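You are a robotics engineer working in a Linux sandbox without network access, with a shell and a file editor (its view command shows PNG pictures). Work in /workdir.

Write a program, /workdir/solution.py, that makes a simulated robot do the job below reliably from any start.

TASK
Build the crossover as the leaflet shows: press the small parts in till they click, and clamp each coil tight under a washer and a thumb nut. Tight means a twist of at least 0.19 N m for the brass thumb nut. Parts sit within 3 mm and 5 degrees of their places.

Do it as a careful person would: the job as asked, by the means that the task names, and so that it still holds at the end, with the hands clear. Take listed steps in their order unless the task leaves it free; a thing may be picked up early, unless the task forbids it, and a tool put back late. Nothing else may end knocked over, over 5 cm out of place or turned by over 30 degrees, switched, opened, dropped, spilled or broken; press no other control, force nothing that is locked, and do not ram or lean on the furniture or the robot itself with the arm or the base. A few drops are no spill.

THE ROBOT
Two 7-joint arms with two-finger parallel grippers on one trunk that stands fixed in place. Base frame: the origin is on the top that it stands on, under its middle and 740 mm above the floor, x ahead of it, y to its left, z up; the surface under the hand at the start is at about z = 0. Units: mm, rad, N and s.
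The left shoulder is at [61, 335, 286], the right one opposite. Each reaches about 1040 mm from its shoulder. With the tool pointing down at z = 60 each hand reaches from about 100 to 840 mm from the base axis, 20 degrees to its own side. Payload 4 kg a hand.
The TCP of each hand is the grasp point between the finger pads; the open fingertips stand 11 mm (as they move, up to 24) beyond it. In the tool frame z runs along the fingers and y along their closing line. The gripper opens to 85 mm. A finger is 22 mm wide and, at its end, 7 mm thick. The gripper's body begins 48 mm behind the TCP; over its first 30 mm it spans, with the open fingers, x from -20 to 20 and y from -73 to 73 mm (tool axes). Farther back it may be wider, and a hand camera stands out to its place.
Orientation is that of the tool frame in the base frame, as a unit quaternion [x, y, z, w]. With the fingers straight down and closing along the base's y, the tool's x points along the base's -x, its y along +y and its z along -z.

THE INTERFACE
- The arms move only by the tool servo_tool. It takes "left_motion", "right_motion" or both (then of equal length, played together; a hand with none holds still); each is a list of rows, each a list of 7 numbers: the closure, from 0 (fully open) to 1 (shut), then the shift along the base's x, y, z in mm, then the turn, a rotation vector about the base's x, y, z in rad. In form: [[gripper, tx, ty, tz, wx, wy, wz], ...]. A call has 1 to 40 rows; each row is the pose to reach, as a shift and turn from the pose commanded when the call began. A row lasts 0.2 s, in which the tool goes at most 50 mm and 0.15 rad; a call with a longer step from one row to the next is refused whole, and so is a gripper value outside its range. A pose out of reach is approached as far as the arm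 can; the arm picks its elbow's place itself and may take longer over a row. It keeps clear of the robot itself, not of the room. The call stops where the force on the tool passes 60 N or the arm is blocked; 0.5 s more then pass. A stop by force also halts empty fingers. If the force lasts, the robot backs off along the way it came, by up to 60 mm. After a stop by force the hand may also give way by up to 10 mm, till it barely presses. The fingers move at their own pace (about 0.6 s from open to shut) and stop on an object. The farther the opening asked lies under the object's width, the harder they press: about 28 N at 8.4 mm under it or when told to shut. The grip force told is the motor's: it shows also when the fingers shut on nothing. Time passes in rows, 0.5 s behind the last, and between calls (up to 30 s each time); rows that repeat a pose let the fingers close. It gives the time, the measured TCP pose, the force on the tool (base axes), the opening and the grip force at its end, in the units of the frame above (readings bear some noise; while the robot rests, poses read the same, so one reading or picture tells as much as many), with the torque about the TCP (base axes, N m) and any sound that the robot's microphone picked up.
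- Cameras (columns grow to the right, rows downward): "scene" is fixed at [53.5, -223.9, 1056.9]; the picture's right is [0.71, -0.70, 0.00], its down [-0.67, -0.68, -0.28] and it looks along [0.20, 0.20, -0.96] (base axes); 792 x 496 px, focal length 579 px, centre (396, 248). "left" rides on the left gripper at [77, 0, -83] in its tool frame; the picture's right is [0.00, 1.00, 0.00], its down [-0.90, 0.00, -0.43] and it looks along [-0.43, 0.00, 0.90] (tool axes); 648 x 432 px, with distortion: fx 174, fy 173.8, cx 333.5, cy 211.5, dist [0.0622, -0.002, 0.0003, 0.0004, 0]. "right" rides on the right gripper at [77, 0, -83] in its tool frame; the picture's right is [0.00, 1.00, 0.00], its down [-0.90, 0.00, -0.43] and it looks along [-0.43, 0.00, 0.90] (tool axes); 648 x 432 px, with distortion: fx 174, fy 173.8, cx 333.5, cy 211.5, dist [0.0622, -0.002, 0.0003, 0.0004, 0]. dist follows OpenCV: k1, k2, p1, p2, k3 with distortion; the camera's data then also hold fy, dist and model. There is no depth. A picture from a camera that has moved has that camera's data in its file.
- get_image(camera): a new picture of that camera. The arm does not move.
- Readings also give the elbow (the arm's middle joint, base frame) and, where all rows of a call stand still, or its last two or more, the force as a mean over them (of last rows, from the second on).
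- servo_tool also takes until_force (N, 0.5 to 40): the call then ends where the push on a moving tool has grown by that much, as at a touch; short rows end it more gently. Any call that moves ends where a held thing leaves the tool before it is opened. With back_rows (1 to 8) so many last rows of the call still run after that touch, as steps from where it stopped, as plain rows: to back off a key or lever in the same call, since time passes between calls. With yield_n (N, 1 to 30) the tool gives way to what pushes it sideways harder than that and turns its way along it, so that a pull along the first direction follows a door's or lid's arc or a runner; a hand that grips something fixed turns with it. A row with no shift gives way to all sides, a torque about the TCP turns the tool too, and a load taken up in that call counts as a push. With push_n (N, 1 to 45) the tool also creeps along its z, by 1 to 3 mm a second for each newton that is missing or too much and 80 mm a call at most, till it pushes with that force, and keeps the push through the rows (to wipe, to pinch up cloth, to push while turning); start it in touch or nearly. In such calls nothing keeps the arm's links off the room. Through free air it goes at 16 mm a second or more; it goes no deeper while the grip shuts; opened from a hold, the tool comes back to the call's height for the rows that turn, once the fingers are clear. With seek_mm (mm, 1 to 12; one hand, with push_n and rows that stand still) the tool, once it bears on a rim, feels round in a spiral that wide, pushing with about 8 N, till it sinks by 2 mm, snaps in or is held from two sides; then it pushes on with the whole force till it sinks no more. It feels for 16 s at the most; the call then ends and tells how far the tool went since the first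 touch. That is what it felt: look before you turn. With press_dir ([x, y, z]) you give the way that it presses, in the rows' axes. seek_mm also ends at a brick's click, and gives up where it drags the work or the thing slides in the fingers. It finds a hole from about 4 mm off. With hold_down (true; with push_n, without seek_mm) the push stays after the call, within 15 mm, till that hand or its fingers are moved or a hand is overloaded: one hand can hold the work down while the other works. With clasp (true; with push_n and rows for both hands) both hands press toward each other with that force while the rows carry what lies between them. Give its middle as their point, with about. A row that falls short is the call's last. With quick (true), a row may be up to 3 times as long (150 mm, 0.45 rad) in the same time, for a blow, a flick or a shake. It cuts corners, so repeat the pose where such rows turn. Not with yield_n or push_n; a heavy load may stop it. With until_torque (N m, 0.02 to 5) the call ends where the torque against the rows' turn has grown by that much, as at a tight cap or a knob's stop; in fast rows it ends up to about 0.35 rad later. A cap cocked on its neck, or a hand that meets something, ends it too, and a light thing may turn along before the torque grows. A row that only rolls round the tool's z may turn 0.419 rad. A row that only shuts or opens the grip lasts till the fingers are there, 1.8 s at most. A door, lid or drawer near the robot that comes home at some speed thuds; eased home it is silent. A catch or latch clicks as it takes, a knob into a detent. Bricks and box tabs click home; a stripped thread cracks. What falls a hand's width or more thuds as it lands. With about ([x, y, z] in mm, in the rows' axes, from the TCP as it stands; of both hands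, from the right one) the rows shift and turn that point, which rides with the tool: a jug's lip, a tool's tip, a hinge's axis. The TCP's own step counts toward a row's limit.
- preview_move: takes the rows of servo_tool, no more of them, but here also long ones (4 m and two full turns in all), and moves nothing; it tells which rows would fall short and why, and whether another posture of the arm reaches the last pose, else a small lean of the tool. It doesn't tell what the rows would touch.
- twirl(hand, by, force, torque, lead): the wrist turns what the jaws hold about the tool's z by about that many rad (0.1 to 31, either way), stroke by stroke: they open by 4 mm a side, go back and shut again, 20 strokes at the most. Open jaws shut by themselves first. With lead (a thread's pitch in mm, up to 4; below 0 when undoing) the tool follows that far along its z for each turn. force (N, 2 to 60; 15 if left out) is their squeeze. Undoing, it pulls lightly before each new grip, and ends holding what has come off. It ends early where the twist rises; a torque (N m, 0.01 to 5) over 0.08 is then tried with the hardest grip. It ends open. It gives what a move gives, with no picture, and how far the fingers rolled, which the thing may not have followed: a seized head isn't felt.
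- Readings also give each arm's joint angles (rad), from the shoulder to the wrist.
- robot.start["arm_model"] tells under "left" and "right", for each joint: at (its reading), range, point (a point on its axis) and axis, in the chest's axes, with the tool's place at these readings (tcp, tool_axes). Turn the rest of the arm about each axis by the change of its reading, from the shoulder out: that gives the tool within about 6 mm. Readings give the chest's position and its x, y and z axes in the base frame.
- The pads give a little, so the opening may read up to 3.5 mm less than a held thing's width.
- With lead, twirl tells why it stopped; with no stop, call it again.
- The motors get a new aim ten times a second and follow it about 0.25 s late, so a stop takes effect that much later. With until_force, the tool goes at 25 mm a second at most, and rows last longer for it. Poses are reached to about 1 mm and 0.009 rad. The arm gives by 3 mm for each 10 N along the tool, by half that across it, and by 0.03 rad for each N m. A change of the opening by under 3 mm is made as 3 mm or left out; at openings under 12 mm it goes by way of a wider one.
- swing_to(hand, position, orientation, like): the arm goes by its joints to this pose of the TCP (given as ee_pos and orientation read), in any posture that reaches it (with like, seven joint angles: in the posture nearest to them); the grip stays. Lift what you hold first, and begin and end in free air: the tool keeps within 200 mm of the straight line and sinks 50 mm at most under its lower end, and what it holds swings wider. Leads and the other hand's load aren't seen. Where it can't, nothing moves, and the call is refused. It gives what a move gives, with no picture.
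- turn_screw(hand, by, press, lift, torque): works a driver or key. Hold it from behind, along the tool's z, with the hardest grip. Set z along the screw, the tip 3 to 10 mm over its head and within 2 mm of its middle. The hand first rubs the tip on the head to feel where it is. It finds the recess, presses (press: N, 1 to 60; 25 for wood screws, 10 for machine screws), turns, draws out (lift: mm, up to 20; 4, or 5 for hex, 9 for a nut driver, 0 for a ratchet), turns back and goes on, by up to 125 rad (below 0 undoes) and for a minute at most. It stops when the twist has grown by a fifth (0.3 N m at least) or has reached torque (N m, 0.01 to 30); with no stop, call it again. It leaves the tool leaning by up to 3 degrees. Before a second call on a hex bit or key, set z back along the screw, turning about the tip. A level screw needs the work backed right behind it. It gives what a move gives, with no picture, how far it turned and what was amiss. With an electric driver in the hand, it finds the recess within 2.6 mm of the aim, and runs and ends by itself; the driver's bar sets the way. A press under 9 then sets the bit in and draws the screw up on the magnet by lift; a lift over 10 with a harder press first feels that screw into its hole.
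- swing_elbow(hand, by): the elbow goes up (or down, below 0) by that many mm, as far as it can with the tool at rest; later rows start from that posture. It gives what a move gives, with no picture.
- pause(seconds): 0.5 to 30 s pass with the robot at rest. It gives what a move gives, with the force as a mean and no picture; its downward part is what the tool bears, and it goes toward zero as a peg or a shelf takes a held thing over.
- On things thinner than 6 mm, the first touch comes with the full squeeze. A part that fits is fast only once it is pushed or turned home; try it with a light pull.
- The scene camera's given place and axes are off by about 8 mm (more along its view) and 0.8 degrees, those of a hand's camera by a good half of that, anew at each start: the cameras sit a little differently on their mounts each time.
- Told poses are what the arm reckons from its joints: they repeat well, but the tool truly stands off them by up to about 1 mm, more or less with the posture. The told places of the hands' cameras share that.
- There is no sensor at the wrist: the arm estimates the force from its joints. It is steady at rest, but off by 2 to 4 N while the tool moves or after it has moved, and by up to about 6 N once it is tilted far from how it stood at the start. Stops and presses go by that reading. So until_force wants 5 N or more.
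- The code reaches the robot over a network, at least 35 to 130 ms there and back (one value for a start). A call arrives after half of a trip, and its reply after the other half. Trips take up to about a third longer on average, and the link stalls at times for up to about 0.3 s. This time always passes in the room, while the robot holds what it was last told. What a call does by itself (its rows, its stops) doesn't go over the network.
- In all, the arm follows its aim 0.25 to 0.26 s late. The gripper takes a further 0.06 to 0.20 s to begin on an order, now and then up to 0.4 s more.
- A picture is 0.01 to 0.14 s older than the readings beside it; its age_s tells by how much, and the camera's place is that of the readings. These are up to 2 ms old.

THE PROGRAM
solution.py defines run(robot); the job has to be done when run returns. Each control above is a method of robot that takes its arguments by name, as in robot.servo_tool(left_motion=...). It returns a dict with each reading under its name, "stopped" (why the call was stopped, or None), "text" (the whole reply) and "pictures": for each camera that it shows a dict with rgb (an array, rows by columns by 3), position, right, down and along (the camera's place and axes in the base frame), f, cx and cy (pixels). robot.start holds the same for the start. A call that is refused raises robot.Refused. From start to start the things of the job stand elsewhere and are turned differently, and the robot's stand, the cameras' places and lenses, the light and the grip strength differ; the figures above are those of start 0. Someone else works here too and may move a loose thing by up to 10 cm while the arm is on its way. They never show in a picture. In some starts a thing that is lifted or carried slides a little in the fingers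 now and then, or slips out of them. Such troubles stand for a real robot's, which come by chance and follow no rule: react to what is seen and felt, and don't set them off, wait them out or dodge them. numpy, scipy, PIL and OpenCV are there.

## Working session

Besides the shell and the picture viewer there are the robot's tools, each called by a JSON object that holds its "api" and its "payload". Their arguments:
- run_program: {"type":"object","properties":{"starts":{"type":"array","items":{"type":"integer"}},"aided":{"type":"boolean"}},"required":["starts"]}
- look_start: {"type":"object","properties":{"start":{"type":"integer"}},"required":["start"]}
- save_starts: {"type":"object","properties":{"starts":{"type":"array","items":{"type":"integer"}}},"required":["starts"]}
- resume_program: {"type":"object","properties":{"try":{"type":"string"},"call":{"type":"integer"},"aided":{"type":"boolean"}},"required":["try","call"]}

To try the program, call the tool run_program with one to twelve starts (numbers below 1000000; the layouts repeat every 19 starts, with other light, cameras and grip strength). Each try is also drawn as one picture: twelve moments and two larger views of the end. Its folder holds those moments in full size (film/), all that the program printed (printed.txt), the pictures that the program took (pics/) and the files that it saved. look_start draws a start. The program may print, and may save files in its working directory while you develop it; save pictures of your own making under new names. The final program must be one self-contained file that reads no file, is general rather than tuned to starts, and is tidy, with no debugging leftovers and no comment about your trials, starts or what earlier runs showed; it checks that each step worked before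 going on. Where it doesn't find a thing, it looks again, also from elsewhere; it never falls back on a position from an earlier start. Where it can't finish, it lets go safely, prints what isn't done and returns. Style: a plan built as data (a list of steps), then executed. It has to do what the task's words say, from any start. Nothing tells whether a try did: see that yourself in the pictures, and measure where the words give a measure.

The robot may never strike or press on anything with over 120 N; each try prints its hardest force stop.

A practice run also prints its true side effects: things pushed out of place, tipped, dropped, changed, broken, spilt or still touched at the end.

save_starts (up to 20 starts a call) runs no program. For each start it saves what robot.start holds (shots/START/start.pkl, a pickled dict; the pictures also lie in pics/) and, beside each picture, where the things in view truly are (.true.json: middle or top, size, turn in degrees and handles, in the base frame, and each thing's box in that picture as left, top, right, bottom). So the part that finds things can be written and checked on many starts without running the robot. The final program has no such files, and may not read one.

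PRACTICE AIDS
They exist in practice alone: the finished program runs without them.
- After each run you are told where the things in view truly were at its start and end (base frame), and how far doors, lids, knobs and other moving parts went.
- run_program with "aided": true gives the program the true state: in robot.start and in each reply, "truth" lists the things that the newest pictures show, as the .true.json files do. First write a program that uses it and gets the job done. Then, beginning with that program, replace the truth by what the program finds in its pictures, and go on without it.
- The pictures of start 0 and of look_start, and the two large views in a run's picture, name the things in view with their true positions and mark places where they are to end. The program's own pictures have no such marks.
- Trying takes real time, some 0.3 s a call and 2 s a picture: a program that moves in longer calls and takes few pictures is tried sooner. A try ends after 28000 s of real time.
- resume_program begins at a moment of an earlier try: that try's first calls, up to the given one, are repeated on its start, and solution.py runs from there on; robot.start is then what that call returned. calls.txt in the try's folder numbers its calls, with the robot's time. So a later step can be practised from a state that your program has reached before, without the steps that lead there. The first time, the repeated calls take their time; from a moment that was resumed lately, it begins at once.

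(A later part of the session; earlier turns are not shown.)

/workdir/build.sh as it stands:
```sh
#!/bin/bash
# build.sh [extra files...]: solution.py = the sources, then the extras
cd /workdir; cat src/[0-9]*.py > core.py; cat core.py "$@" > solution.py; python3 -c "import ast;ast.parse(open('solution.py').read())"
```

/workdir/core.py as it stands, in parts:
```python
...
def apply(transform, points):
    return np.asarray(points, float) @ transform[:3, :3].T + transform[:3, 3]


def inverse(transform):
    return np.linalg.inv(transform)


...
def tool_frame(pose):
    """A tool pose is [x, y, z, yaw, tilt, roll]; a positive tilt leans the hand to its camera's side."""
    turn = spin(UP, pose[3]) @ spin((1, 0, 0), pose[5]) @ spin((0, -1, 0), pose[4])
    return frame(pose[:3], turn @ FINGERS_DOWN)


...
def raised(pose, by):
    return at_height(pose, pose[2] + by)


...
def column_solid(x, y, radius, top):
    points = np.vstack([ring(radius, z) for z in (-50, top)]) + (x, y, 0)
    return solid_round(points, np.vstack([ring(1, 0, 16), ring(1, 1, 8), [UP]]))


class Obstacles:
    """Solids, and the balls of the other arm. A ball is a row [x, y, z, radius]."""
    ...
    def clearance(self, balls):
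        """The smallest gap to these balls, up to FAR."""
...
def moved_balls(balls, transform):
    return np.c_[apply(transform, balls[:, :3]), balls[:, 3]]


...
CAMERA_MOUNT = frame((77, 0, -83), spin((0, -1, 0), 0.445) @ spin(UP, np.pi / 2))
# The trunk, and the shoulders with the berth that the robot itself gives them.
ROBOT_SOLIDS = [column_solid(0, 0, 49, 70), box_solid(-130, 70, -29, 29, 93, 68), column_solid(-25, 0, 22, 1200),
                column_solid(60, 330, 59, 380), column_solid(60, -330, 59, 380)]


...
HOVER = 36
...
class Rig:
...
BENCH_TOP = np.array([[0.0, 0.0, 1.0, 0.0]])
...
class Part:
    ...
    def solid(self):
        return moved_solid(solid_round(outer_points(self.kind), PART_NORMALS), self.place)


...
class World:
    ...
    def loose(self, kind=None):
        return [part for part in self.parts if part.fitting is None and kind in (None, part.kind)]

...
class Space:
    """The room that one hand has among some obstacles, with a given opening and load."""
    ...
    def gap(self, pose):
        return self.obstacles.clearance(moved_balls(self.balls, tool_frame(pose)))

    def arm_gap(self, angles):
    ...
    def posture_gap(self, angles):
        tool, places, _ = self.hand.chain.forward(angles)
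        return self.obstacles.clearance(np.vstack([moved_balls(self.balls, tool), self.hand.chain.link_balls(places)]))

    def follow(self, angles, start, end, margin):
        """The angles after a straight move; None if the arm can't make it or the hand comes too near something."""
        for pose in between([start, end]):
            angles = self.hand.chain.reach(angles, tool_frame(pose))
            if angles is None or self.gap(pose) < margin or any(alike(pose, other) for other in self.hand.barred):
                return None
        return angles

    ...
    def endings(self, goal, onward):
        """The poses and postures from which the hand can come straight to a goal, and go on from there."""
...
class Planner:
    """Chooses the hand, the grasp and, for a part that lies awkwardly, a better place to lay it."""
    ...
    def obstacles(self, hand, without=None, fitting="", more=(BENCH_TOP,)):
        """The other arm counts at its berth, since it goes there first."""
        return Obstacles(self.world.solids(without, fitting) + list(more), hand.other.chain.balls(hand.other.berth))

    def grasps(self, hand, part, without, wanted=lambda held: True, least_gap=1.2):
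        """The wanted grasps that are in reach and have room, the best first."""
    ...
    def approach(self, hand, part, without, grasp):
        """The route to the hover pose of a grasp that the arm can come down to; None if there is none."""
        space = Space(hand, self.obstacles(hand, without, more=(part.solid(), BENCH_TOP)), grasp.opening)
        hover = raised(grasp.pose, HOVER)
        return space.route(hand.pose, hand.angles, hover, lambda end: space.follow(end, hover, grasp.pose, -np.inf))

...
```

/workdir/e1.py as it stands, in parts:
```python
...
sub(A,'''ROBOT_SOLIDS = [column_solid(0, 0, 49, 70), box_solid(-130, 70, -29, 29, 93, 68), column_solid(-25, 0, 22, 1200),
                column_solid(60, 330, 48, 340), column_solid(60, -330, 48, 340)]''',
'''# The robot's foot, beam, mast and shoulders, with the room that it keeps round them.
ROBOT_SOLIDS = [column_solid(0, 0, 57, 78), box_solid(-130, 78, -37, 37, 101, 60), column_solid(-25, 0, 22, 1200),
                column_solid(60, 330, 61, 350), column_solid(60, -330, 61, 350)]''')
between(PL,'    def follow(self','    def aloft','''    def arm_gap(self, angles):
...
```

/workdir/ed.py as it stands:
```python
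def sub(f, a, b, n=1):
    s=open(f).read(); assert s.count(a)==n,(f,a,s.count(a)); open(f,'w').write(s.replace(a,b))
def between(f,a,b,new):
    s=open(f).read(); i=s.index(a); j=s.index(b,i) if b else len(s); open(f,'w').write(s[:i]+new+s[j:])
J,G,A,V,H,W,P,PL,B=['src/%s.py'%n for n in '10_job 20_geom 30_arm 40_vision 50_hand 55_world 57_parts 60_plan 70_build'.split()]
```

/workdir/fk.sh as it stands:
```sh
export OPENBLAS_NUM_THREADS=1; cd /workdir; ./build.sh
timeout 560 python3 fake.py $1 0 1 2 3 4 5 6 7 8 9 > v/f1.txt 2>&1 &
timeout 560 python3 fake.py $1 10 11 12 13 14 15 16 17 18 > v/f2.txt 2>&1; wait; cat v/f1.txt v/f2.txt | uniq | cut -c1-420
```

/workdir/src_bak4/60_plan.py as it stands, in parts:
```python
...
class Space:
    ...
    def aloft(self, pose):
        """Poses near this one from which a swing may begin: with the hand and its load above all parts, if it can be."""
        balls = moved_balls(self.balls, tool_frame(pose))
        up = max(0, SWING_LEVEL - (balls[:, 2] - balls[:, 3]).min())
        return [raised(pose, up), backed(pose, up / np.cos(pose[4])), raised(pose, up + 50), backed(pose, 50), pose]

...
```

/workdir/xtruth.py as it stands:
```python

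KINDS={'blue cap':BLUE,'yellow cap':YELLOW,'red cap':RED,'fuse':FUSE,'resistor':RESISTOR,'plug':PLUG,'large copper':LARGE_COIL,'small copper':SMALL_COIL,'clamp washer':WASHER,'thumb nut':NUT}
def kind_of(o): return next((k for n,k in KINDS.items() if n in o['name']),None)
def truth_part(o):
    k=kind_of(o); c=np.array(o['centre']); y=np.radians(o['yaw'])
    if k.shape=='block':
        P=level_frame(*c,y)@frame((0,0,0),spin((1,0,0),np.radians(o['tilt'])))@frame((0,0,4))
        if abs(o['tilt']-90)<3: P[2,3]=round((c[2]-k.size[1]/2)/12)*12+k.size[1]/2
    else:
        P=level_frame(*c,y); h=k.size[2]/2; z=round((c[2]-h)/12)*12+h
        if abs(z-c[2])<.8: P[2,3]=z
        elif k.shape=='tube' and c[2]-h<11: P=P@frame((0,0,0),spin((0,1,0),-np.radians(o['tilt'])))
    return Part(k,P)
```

```bash
cd /workdir && cat > /tmp/e.py <<'E'
from ed import *
sub(A,'''# The trunk, and the shoulders with the berth that the robot itself gives them.
''','')
sub(A,'''column_solid(60, 330, 59, 380), column_solid(60, -330, 59, 380)]
''','''column_solid(60, 330, 48, 340), column_solid(60, -330, 48, 340)]
# The room round its shoulders into which the robot won't take a hand.
GUARDED = Obstacles([column_solid(60, 330, 59, 380), column_solid(60, -330, 59, 380)])
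''')
sub(PL,'''        return self.obstacles.clearance(moved_balls(self.balls, tool_frame(pose)))
''','''        balls = moved_balls(self.balls, tool_frame(pose))
        return min(self.obstacles.clearance(balls), GUARDED.clearance(balls))
''')
E
PYTHONPATH=. python3 /tmp/e.py && time bash fk.sh 0
```

```text
0 0 12s sim 642 *yell *resi *term *term(r0.9)
1 0 10s sim 668 *red *resi *resi *term
2 0 9s sim 697 *red *resi *term(r1.6) *wash
3 0 105s sim 734 *red *resi *resi *fuse(r0.6) *term[44s] *term[44s] *term *thum
4 0 12s sim 592 *resi *resi *term *term
5 0 11s sim 652 none *term *term *smal *wash
6 0 11s sim 657 *resi *term *term(r-5.0) *thum
7 0 9s sim 639 *red *resi *term *term *wash
8 0 25s sim 764 *red *resi *resi[10s] *term *term(r1.8)
9 0 13s sim 645 *resi *resi *term[6s] *term
10 0 12s sim 607 *blue *resi *resi *term
11 0 11s sim 669 *resi *fuse *term(r0.8) *term none
12 0 13s sim 637 yell(r1.6) *resi *resi *term *larg none *wash
13 0 10s sim 699 *red *resi *resi *term *term
14 0 10s sim 623 yell(r2.1) *resi *term term(r2.1) *term *wash
15 0 8s sim 635 *blue(r1.4) *red *term *term
16 0 14s sim 646 *resi *resi *term *term(r1.7) *thum
17 0 14s sim 645 *resi *resi *term *thum
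18 0 5s sim 529 yell(r2.2) none *term
real	3m35.897s
user	5m11.833s
sys	0m0.655s
```

```bash
cd /workdir && export OPENBLAS_NUM_THREADS=1 && mkdir -p mc && cp core.py fake.py mc/ && (nohup timeout 3000 python3 fake.py 1,2,3 $(seq 0 18) > v/mc1.txt 2>&1 &) ; sleep 1; ./build.sh xtruth.py xlog.py xspy.py; echo ok
```

```text
ok
```

{"api": "run_program", "payload": {"starts": [106,102]}}

```text
start 106: the program ran to its end; ended at 1244 s after 489 calls; force stops 0; side effects: none; picture: runs/040_start106/film.png
truly, at the start (base frame, mm): large copper coil middle [251.0, 324.0, 13.0], turned 31.0 degrees; nylon clamp washer middle [150.0, 48.0, 4.0], turned -59.0 degrees; small copper coil middle [429.0, 459.0, 10.0], turned -15.0 degrees; nylon clamp washer middle [48.0, 238.0, 4.0], turned -32.0 degrees; brass thumb nut middle [353.0, 319.0, 8.0], turned 51.0 degrees; brass thumb nut middle [176.0, 232.0, 8.0], turned -105.0 degrees; red capacitor middle [512.0, -237.0, 13.0], turned 103.0 degrees; yellow capacitor middle [281.0, -226.0, 22.0], turned 173.0 degrees; blue capacitor middle [185.0, 95.0, 8.0], turned 179.0 degrees; cartridge fuse middle [299.0, -337.0, 6.0], turned -11.0 degrees; ceramic resistor middle [169.0, -29.0, 7.0], turned 51.0 degrees; terminal plug middle [136.0, -159.0, 8.0], turned -38.0 degrees; terminal plug middle [78.0, -23.0, 8.0], turned 122.0 degrees; leaflet middle [579.0, 34.0, 133.0], turned -93.0 degrees; crossover board middle [340.0, 70.0, 27.0], turned -90.0 degrees; spine board middle [340.0, -386.0, 50.0], turned 0.0 degrees
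truly, at the end (base frame, mm): large copper coil middle [378.0, 150.0, 25.0], turned 121.0 degrees; nylon clamp washer middle [378.0, 150.0, 42.0], turned -37.0 degrees; small copper coil middle [384.0, -12.0, 22.0], turned -105.0 degrees; nylon clamp washer middle [384.0, -13.0, 36.0], turned 59.0 degrees; brass thumb nut middle [378.0, 150.0, 53.0], turned -43.0 degrees; brass thumb nut middle [384.0, -12.0, 47.0], turned -41.0 degrees; red capacitor middle [398.0, 71.0, 29.0], turned -90.0 degrees; yellow capacitor middle [352.0, 70.0, 26.0], turned 90.0 degrees; blue capacitor middle [311.0, 69.0, 24.0], turned 90.0 degrees; cartridge fuse middle [282.0, -13.0, 22.0], turned -90.0 degrees; ceramic resistor middle [319.0, 150.0, 24.0], turned -90.0 degrees; ceramic resistor middle [328.0, -12.0, 24.0], turned -90.0 degrees; terminal plug middle [273.0, 70.0, 26.0], turned -90.0 degrees; terminal plug middle [276.0, 150.0, 26.0], turned -90.0 degrees; deflector board middle [290.0, -494.0, 50.0], turned 0.0 degrees; beech brace post middle [410.0, -494.0, 50.0], turned 90.0 degrees
The crossover is built.
real 1490 s; sim 1243.7

start 102: the program ran to its end; ended at 1171 s after 481 calls; force stops 0; side effects: none; picture: runs/040_start102/film.png
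truly, at the start (base frame, mm): large copper coil middle [252.0, 63.0, 13.0], turned -59.0 degrees; nylon clamp washer middle [305.0, 384.0, 4.0], turned -145.0 degrees; small copper coil middle [309.0, 201.0, 10.0], turned 149.0 degrees; nylon clamp washer middle [177.0, 325.0, 4.0], turned 163.0 degrees; brass thumb nut middle [474.0, 316.0, 8.0], turned -99.0 degrees; brass thumb nut middle [449.0, 215.0, 8.0], turned 137.0 degrees; red capacitor middle [430.0, -355.0, 13.0], turned 150.0 degrees; yellow capacitor middle [479.0, -285.0, 22.0], turned -94.0 degrees; blue capacitor middle [447.0, -224.0, 20.0], turned 179.0 degrees; cartridge fuse middle [374.0, -144.0, 6.0], turned -117.0 degrees; ceramic resistor middle [173.0, -313.0, 7.0], turned 20.0 degrees; ceramic resistor middle [76.0, -130.0, 7.0], turned 88.0 degrees; terminal plug middle [574.0, -372.0, 8.0], turned 48.0 degrees; terminal plug middle [604.0, -231.0, 8.0], turned 131.0 degrees; leaflet middle [635.0, 32.0, 133.0], turned -92.0 degrees; crossover board middle [390.0, 20.0, 27.0], turned -90.0 degrees
truly, at the end (base frame, mm): large copper coil middle [427.0, 100.0, 25.0], turned -81.0 degrees; nylon clamp washer middle [433.0, -62.0, 36.0], turned -169.0 degrees; small copper coil middle [433.0, -62.0, 22.0], turned 149.0 degrees; nylon clamp washer middle [427.0, 100.0, 42.0], turned -152.0 degrees; brass thumb nut middle [434.0, -62.0, 47.0], turned -55.0 degrees; brass thumb nut middle [428.0, 100.0, 53.0], turned 13.0 degrees; red capacitor middle [448.0, 19.0, 29.0], turned 90.0 degrees; yellow capacitor middle [402.0, 20.0, 26.0], turned -90.0 degrees; blue capacitor middle [361.0, 21.0, 24.0], turned -90.0 degrees; cartridge fuse middle [332.0, -61.0, 22.0], turned -90.0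 degrees; ceramic resistor middle [378.0, -62.0, 24.0], turned -90.0 degrees; ceramic resistor middle [369.0, 100.0, 24.0], turned -90.0 degrees; terminal plug middle [323.0, 20.0, 26.0], turned -90.0 degrees; terminal plug middle [326.0, 100.0, 26.0], turned -90.0 degrees; deflector board middle [340.0, -544.0, 50.0], turned 0.0 degrees; long divider middle [390.0, -508.0, 50.0], turned 0.0 degrees
The crossover is built.
real 1401 s; sim 1171.0
```

```bash
cd /workdir; cut -c1-300 v/mc1.txt; cat runs/040_start106/printed.txt | tail -5; ls runs/040_start106
```

```text
0 1 11s sim 549 *yell term(r2.1) *term(r1.9)
1 1 10s sim 602 *red *resi *resi *term FAIL '1s' terminal plug [ 108.93 -279.63    7.5 ]
2 1 13s sim 707 *red *resi *resi *term term(r1.8) *term *wash
3 1 15s sim 669 *resi *resi *term *term(r1.5)
4 1 10s sim 598 *blue resi(r2.0) resi(r2.0) term(r1.8) *term *smal
5 1 15s sim 655 *blue resi(r2.2) none *term(r2.3) *term *smal
6 1 12s sim 604 *resi *resi *smal *thum
7 1 16s sim 650 *resi *fuse(r1.7) *term *term *wash *wash
8 1 37s sim 748 *blue(r2.4) *yell *red *resi *term(r2.0) *term(r2.2)[23s] *smal
9 1 15s sim 614 blue(r1.5) *resi *resi *term
10 1 35s sim 624 *blue *resi[25s] *term
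11 1 24s sim 695 *resi[7s] *resi *fuse *term *term none *thum
12 1 59s sim 698 *yell resi(r2.0) *resi *term *term *larg[40s] none *wash[5s]
13 1 19s sim 666 *red *resi *resi *fuse term(r1.8) *term
14 1 11s sim 629 *resi *term *term *wash
15 1 9s sim 619 resi(r1.8) *resi *term *wash
16 1 30s sim 704 *yell *red *resi[6s] *resi *term *term *thum[5s]
17 1 17s sim 645 resi(r2.0) *resi[5s] *term *term *wash *thum
18 1 6s sim 559 none *term
0 2 7s sim 522 *yell resi(r1.9) term(r2.0) *term
1 2 7s sim 571 *red *resi *resi
2 2 12s sim 707 *resi *term(r1.4) *term term(r1.8) *wash
3 2 14s sim 682 *resi *resi *term *term
4 2 9s sim 575 resi(r2.0) resi(r2.1) *fuse(r1.4) *term(r2.3) *term
5 2 10s sim 583 none *term(r1.6) *thum
6 2 9s sim 555 *resi *resi
7 2 29s sim 635 *resi *resi[18s] term[5s] *term
8 2 87s sim 650 *red *resi *resi *term(r2.0) *term(r1.6)[76s]
9 2 20s sim 703 *resi *resi *term *term
10 2 11s sim 666 *blue(r2.0) *resi *resi *term(r2.1) *term
11 2 9s sim 721 *resi *resi *term *term none
12 2 80s sim 612 *yell resi(r2.5) *resi *term *larg(r2.1)[18s] none FAIL '56s' washer [225.29 306.79   4.  ]
13 2 9s sim 639 *yell *resi term(r1.9) *term
14 2 13s sim 635 *resi *term *term *wash
15 2 12s sim 652 *yell *resi *term *smal *wash
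16 2 10s sim 617 yell(r1.6) *resi *resi *term *term
17 2 7s sim 558 resi(r1.9) *resi *term
18 2 9s sim 514 none *term
0 3 8s sim 549 *term(r1.9) *smal
1 3 13s sim 631 *resi *resi *term *term *smal
2 3 15s sim 686 *resi *resi *term *term *thum
3 3 24s sim 673 *resi[7s] *resi *term(r1.4) *wash *thum[6s]
4 3 13s sim 602 *resi *resi *term(r2.0) *term
5 3 11s sim 630 *resi none *term *term *thum
6 3 11s sim 557 resi(r2.1) *resi *term *thum
7 3 14s sim 587 *resi *term *term
8 3 15s sim 692 *resi *resi *term(r1.3) *thum *thum
9 3 23s sim 593 resi(r2.0) *resi *term[10s] *smal
10 3 9s sim 654 *blue resi(r1.8) *resi *term *term(r1.3) *wash
11 3 8s sim 629 *resi *resi term(r1.9) *term none
12 3 262s sim 556 *red *resi FAIL '232s' large coil [163.74 439.86  13.  ] none *wash FAIL '19s' washer [234.96 394.01   4.  ]
13 3 20s sim 670 *yell *resi *resi *fuse(r1.9) *smal *wash *thum
14 3 9s sim 604 red(r2.0) resi(r2.0) *resi *term term(r2.1) *term *wash
15 3 6s sim 587 *red resi(r1.9) *term
16 3 43s sim 596 *resi *resi[37s] term(r1.9) *term
17 3 13s sim 580 resi(r2.1) *resi *term *thum
18 3 7s sim 589 *resi none *term
The crossover is built.
real 1490 s; sim 1243.7
calls.txt
film
film.png
log.pkl
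pics
printed.txt
solution.py
trace.txt
```

View /workdir/runs/040_start106/film.png

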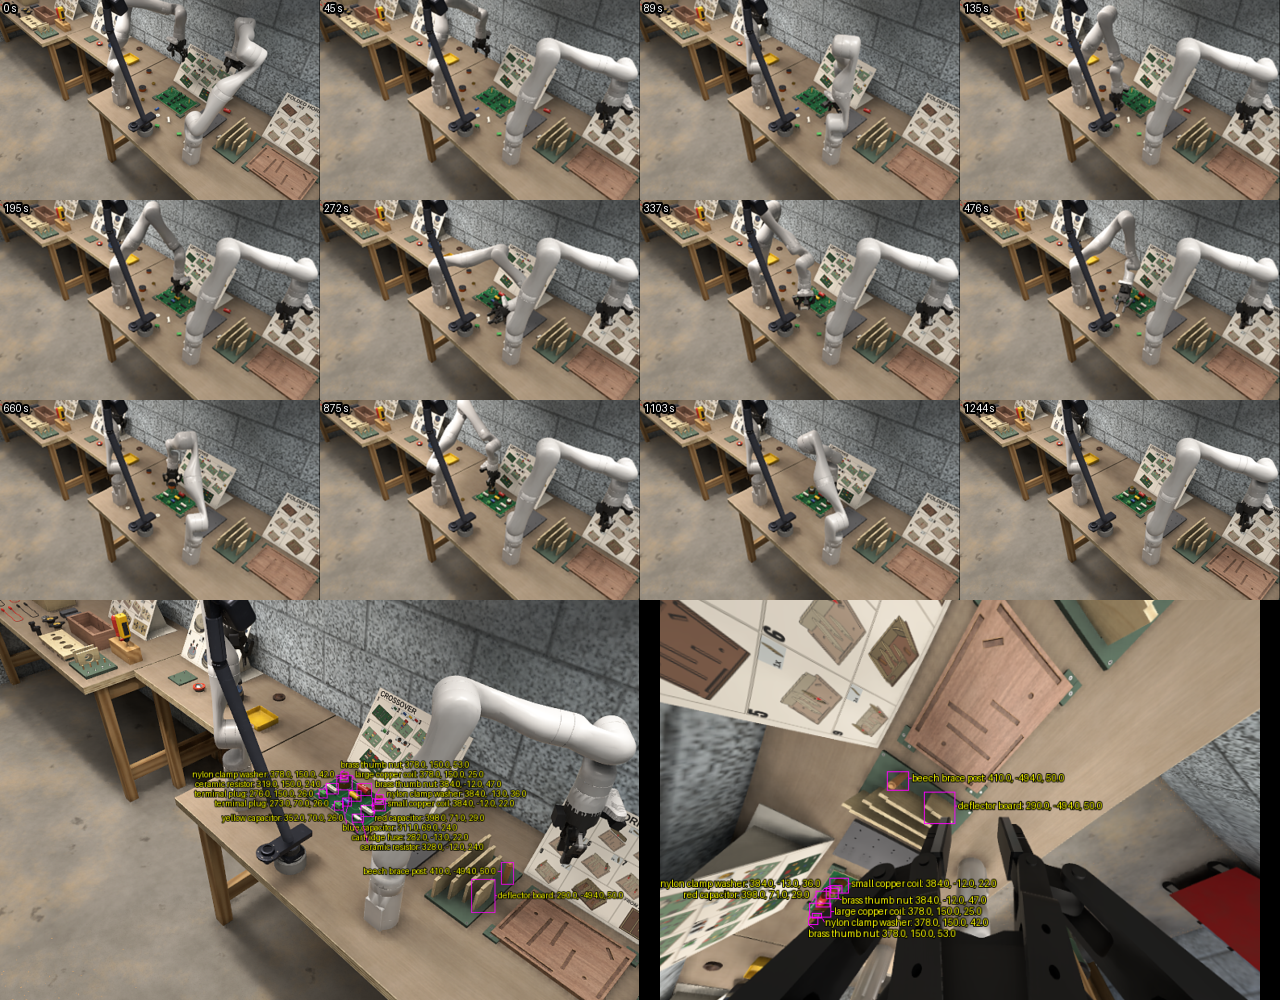

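```bash
cd /workdir && ./build.sh && cat > t73.py <<'E'
from dev import *
import core,time
def load(f):
    rd,world,step,hs=pickle.load(open(f,'rb'))
    class R: start=rd; Refused=Exception
    rig=Rig(R)
    for h,d in zip(rig.hands,hs): vars(h).update(d)
    return rig,world,step,Planner(rig,world)
if __name__=='__main__':
  for f in sys.argv[1:]:
    rig,world,step,pl=load(f)
    for part in world.loose(step.kind):
        print(f,part.middle, apply(inverse(world.board),part.middle))
        for h in rig.hands:
            t=time.time(); gs=pl.grasps(h,part,part)
            print(h.name,len(gs),f'{time.time()-t:.1f}s',h.pose)
            for g in gs[:8]:
                space=Space(h,pl.obstacles(h,part,more=(part.solid(),BENCH_TOP)),g.opening); hover=raised(g.pose,HOVER)
                en=space.endings(hover,lambda end: space.follow(end,hover,g.pose,-np.inf))
                t=time.time(); ro=pl.approach(h,part,part,g)
                print('   ',g.pose,f'gap {g.gap:.1f} rank {g.rank:.1f} endings',[(round(a[2]),round(space.posture_gap(q))) for a,q,_ in en],bool(ro),f'{time.time()-t:.1f}s')
E
timeout 550 python3 t73.py v/fail_12_2_wash.pkl v/fail_12_3_larg.pkl v/fail_12_3_wash.pkl
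```

```text
v/fail_12_2_wash.pkl [225.29 306.79   4.  ] [-237.32  186.02    4.  ]
left 1 0.2s [231.86  90.88 105.     2.36  -0.     0.  ]
    [219.67 320.2   23.22  -4.32  -1.04   0.  ] gap 7.0 rank 3.9 endings [] False 0.0s
right 1 0.4s [ 310.03 -642.6   334.28    2.24   -0.      0.  ]
    [227.67 304.43  27.57  -3.92  -0.3    0.  ] gap 1.7 rank -0.4 endings [] False 0.0s
v/fail_12_3_larg.pkl [163.74 439.86  13.  ] [-374.93  236.6    13.  ]
left 9 0.3s [201.89 -52.22 105.     0.79   0.65   0.  ]
    [158.46 445.17  31.02  -0.79   0.75  -0.  ] gap 7.0 rank 4.1 endings [(91, 32)] False 0.3s
    [158.03 445.61  30.72  -3.93  -0.8    0.  ] gap 7.0 rank 4.0 endings [] False 0.0s
    [156.93 446.71  29.78  -3.93  -0.92   0.  ] gap 7.0 rank 3.9 endings [] False 0.0s
    [153.29 444.23  28.53  -3.54  -1.04   0.  ] gap 5.1 rank 3.8 endings [] False 0.0s
    [158.46 445.17  36.02  -0.79   0.75  -0.  ] gap 7.0 rank 2.1 endings [(91, 32)] False 0.3s
    [158.03 445.61  35.72  -3.93  -0.8    0.  ] gap 7.0 rank 2.0 endings [] False 0.0s
    [156.93 446.71  34.78  -3.93  -0.92   0.  ] gap 7.0 rank 1.9 endings [] False 0.0s
    [155.76 447.89  33.53  -3.93  -1.04   0.  ] gap 5.5 rank 1.8 endings [] False 0.0s
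right 14 0.4s [ 310.03 -642.6   334.28    2.24   -0.      0.  ]
    [164.77 437.35  31.21  -4.32   0.3    0.  ] gap 7.0 rank 4.7 endings [(91, 26)] False 1.3s
    [164.77 437.35  31.21  -1.18  -0.3   -0.  ] gap 7.0 rank 4.4 endings [(91, 26)] False 1.2s
    [165.93 434.53  31.59  -1.18  -0.6   -0.  ] gap 7.0 rank 4.1 endings [(92, 20)] False 1.3s
    [166.82 432.36  30.72  -1.18  -0.8   -0.  ] gap 7.0 rank 3.9 endings [(91, 20), (91, 19)] False 2.7s
    [164.67 437.58  31.59  -4.32   0.6    0.  ] gap 5.6 rank 3.4 endings [(92, 20)] False 1.5s
    [164.77 437.35  36.21  -4.32   0.3    0.  ] gap 7.0 rank 2.7 endings [(91, 26)] False 1.4s
    [164.77 437.35  36.21  -1.18  -0.3   -0.  ] gap 7.0 rank 2.4 endings [(91, 26)] False 1.4s
    [165.93 434.53  36.59  -1.18  -0.6   -0.  ] gap 7.0 rank 2.1 endings [(92, 20)] False 1.5s
v/fail_12_3_wash.pkl [234.96 394.01   4.  ] [-292.16  254.54    4.  ]
left 1 0.1s [324.63 275.16 519.52   2.94   0.     0.  ]
    [223.46 402.9   23.22  -3.8   -1.04   0.  ] gap 7.0 rank 3.9 endings [] False 0.0s
right 5 0.2s [231.86  90.88 105.    -1.96  -0.     0.  ]
    [233.96 390.33  27.57  -1.84  -0.3   -0.  ] gap 7.0 rank 4.7 endings [(96, 8)] False 1.1s
    [232.63 391.    27.57  -2.23  -0.3   -0.  ] gap 7.0 rank 4.7 endings [] False 0.0s
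    [232.63 391.    27.57   0.91   0.3    0.  ] gap 7.0 rank 4.4 endings [] False 0.0s
    [234.52 392.4   27.46  -1.84  -0.6   -0.  ] gap 1.3 rank -1.2 endings [(97, 1)] False 0.9s
    [234.52 392.4   27.46   1.31   0.6    0.  ] gap 1.3 rank -1.5 endings [] False 0.0s
```

```bash
cd /workdir && cat xlog.py xspy.py | head -80; rm -rf src_bak7; cp -r src src_bak7; ./build.sh xtruth.py xlog.py xspy.py; df -h /workdir | tail -1
```

```text
# ---- logging of every view, for offline work
import pickle, sys, time as _time
np.set_printoptions(suppress=True, linewidth=200, precision=2)
LOG = dict(views=[], notes=[])
_look = Hand.look
def _logged_look(self):
    reply = self.rig.robot.get_image(camera=self.name)
    v = View(reply["pictures"][self.name], self.tool[:3, 3], self.opening, self.mount, self.bench)
    v.truth = reply.get("truth"); v.index = len(LOG['views']) + 1
    d = {k: x for k, x in vars(v).items() if k != 'rgb'}
    b = BUILDER[0]
    d.update(hand=self.name, caller=sys._getframe(1).f_code.co_name, part=self.part and self.part.kind.name, held=self.held, time=self.rig.readings['time'],
             board=self.board, step=STEP[0], parts=b.world and [(p.kind.name, p.place.copy(), p.fitting) for p in b.world.parts],
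             other=self.other.angles, angles=self.angles)
    LOG['views'].append(d)
    return v
Hand.look = _logged_look
BUILDER, STEP = [None], [None]
_init = Builder.__init__
def _init2(self, robot):
    _init(self, robot); BUILDER[0] = self
Builder.__init__ = _init2
_do = Builder.do
def _do2(self, step):
    STEP[0] = PLAN.index(step); print(f"-- {STEP[0]} {step.kind.name} t={self.rig.readings['time']:.0f} view {len(LOG['views'])} call {_N[0]}", file=_TR, flush=True); _do(self, step)
Builder.do = _do2
_pick = Builder.pick
def _pick2(self, move):
    print(f"   pick {move.hand.name} at {move.part.middle.round(0)} yaw/tilt {move.grasp.pose[3:5]} w {move.grasp.width} gap {move.grasp.gap:.1f} rank {move.grasp.rank:.1f} rest {None if move.rest is None else move.rest[:2, 3].round(0)}", file=_TR, flush=True)
    return _pick(self, move)
Builder.pick = _pick2
_run = run
def run(robot):
    t0 = _time.time()
    try:
        _run(robot)
    finally:
        b = BUILDER[0]
        LOG['cal'] = {h.name: (h.mount, h.board) for h in b.rig.hands}; LOG['bench'] = {h.name: h.bench for h in b.rig.hands}
        LOG['leaflet'] = b.world and b.world.leaflet
        LOG['start'] = {k: v for k, v in robot.start.items() if k != 'pictures'}
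        pickle.dump(LOG, open('log.pkl', 'wb'))
        print('real', round(_time.time() - t0), 's; sim', b.rig.readings['time'])
_TR = open('trace.txt', 'w'); _N = [0]
_call = Rig.call
def _call2(self, control, **a):
    _N[0] += 1; _t = _time.time()
    try: r = _call(self, control, **a)
    except Trouble as e:
        print(_N[0], control, 'REFUSED', e, file=_TR, flush=True); raise
    h = next(x for x in self.hands if a.get('hand') == x.name or f'{x.name}_motion' in a)
    f = sys._getframe(1); chain = []
    while f and len(chain) < 6: chain.append(f.f_code.co_name); f = f.f_back
    rows = a.get(f'{h.name}_motion')
    print(_N[0], f"{r['time']:.1f}", f'[{_time.time() - _t:.1f}]', h.name[0], '<'.join(c for c in chain if c[0] not in '_<' and c not in ('call', 'servo')), rows and (len(rows), np.array(rows[-1])), {k: v for k, v in a.items() if k in ('until_force', 'push_n', 'seek_mm', 'until_torque')} or '',
          '->', h.pose, 'j7', round(h.angles[6], 1), 'w', h.opening, 'F', h.reading('contact_force'), 'Tz', h.reading('wrist_torque')[2], r['stopped'] or '', r.get('heard') or '',
          {k: v for k, v in r.items() if k not in KNOWN and 'mean' not in k and 'allow' not in k} or '', file=_TR, flush=True)
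    return r
KNOWN = {f'{h}_{k}' for h in ('left', 'right') for k in ('ee_pos', 'orientation', 'contact_force', 'wrist_torque', 'grip_width', 'grasp_force', 'joint angles', 'elbow')} | {'time', 'stopped', 'text', 'pictures', 'truth', 'chest position', 'chest axes', 'heard'}
Rig.call = _call2
_look2 = Hand.look
def _logged_look2(self):
    _N[0] += 1; v = _look2(self); LOG['views'][-1].update(call=_N[0], caller=sys._getframe(1).f_code.co_name); return v
Hand.look = _logged_look2

def _tinit2(self, *a):
    Exception.__init__(self, *a); print('TROUBLE', *a, file=_TR, flush=True)
Trouble.__init__ = _tinit2

# ---- spies: what perception concluded, beside the truth where it is given
import resource as _res
def _truths(view): return view.truth['things'] if isinstance(view.truth, dict) else view.truth or []
def _off(view, kind, place):
    c = apply(place, [0, 0, -4 if kind.pitch else 0])
    o = min([o for o in _truths(view) if kind_of(o) == kind], key=lambda o: np.linalg.norm(o['centre'] - c), default=None)
    return o and f"true{np.round(view.tool[:3, :3].T @ (o['centre'] - c), 1)} tilt {o['tilt']}"
def _note(*a): print('   ', *a, file=_TR, flush=True)
_mc, _up, _fi, _fc = measure_carried, update_parts, Builder.feel_in, Builder.over_seat
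def _delta(a, b): return np.round(b[:3, 3] - a[:3, 3], 1)
/dev/vda        252G  8.4G   73G  11% /
```

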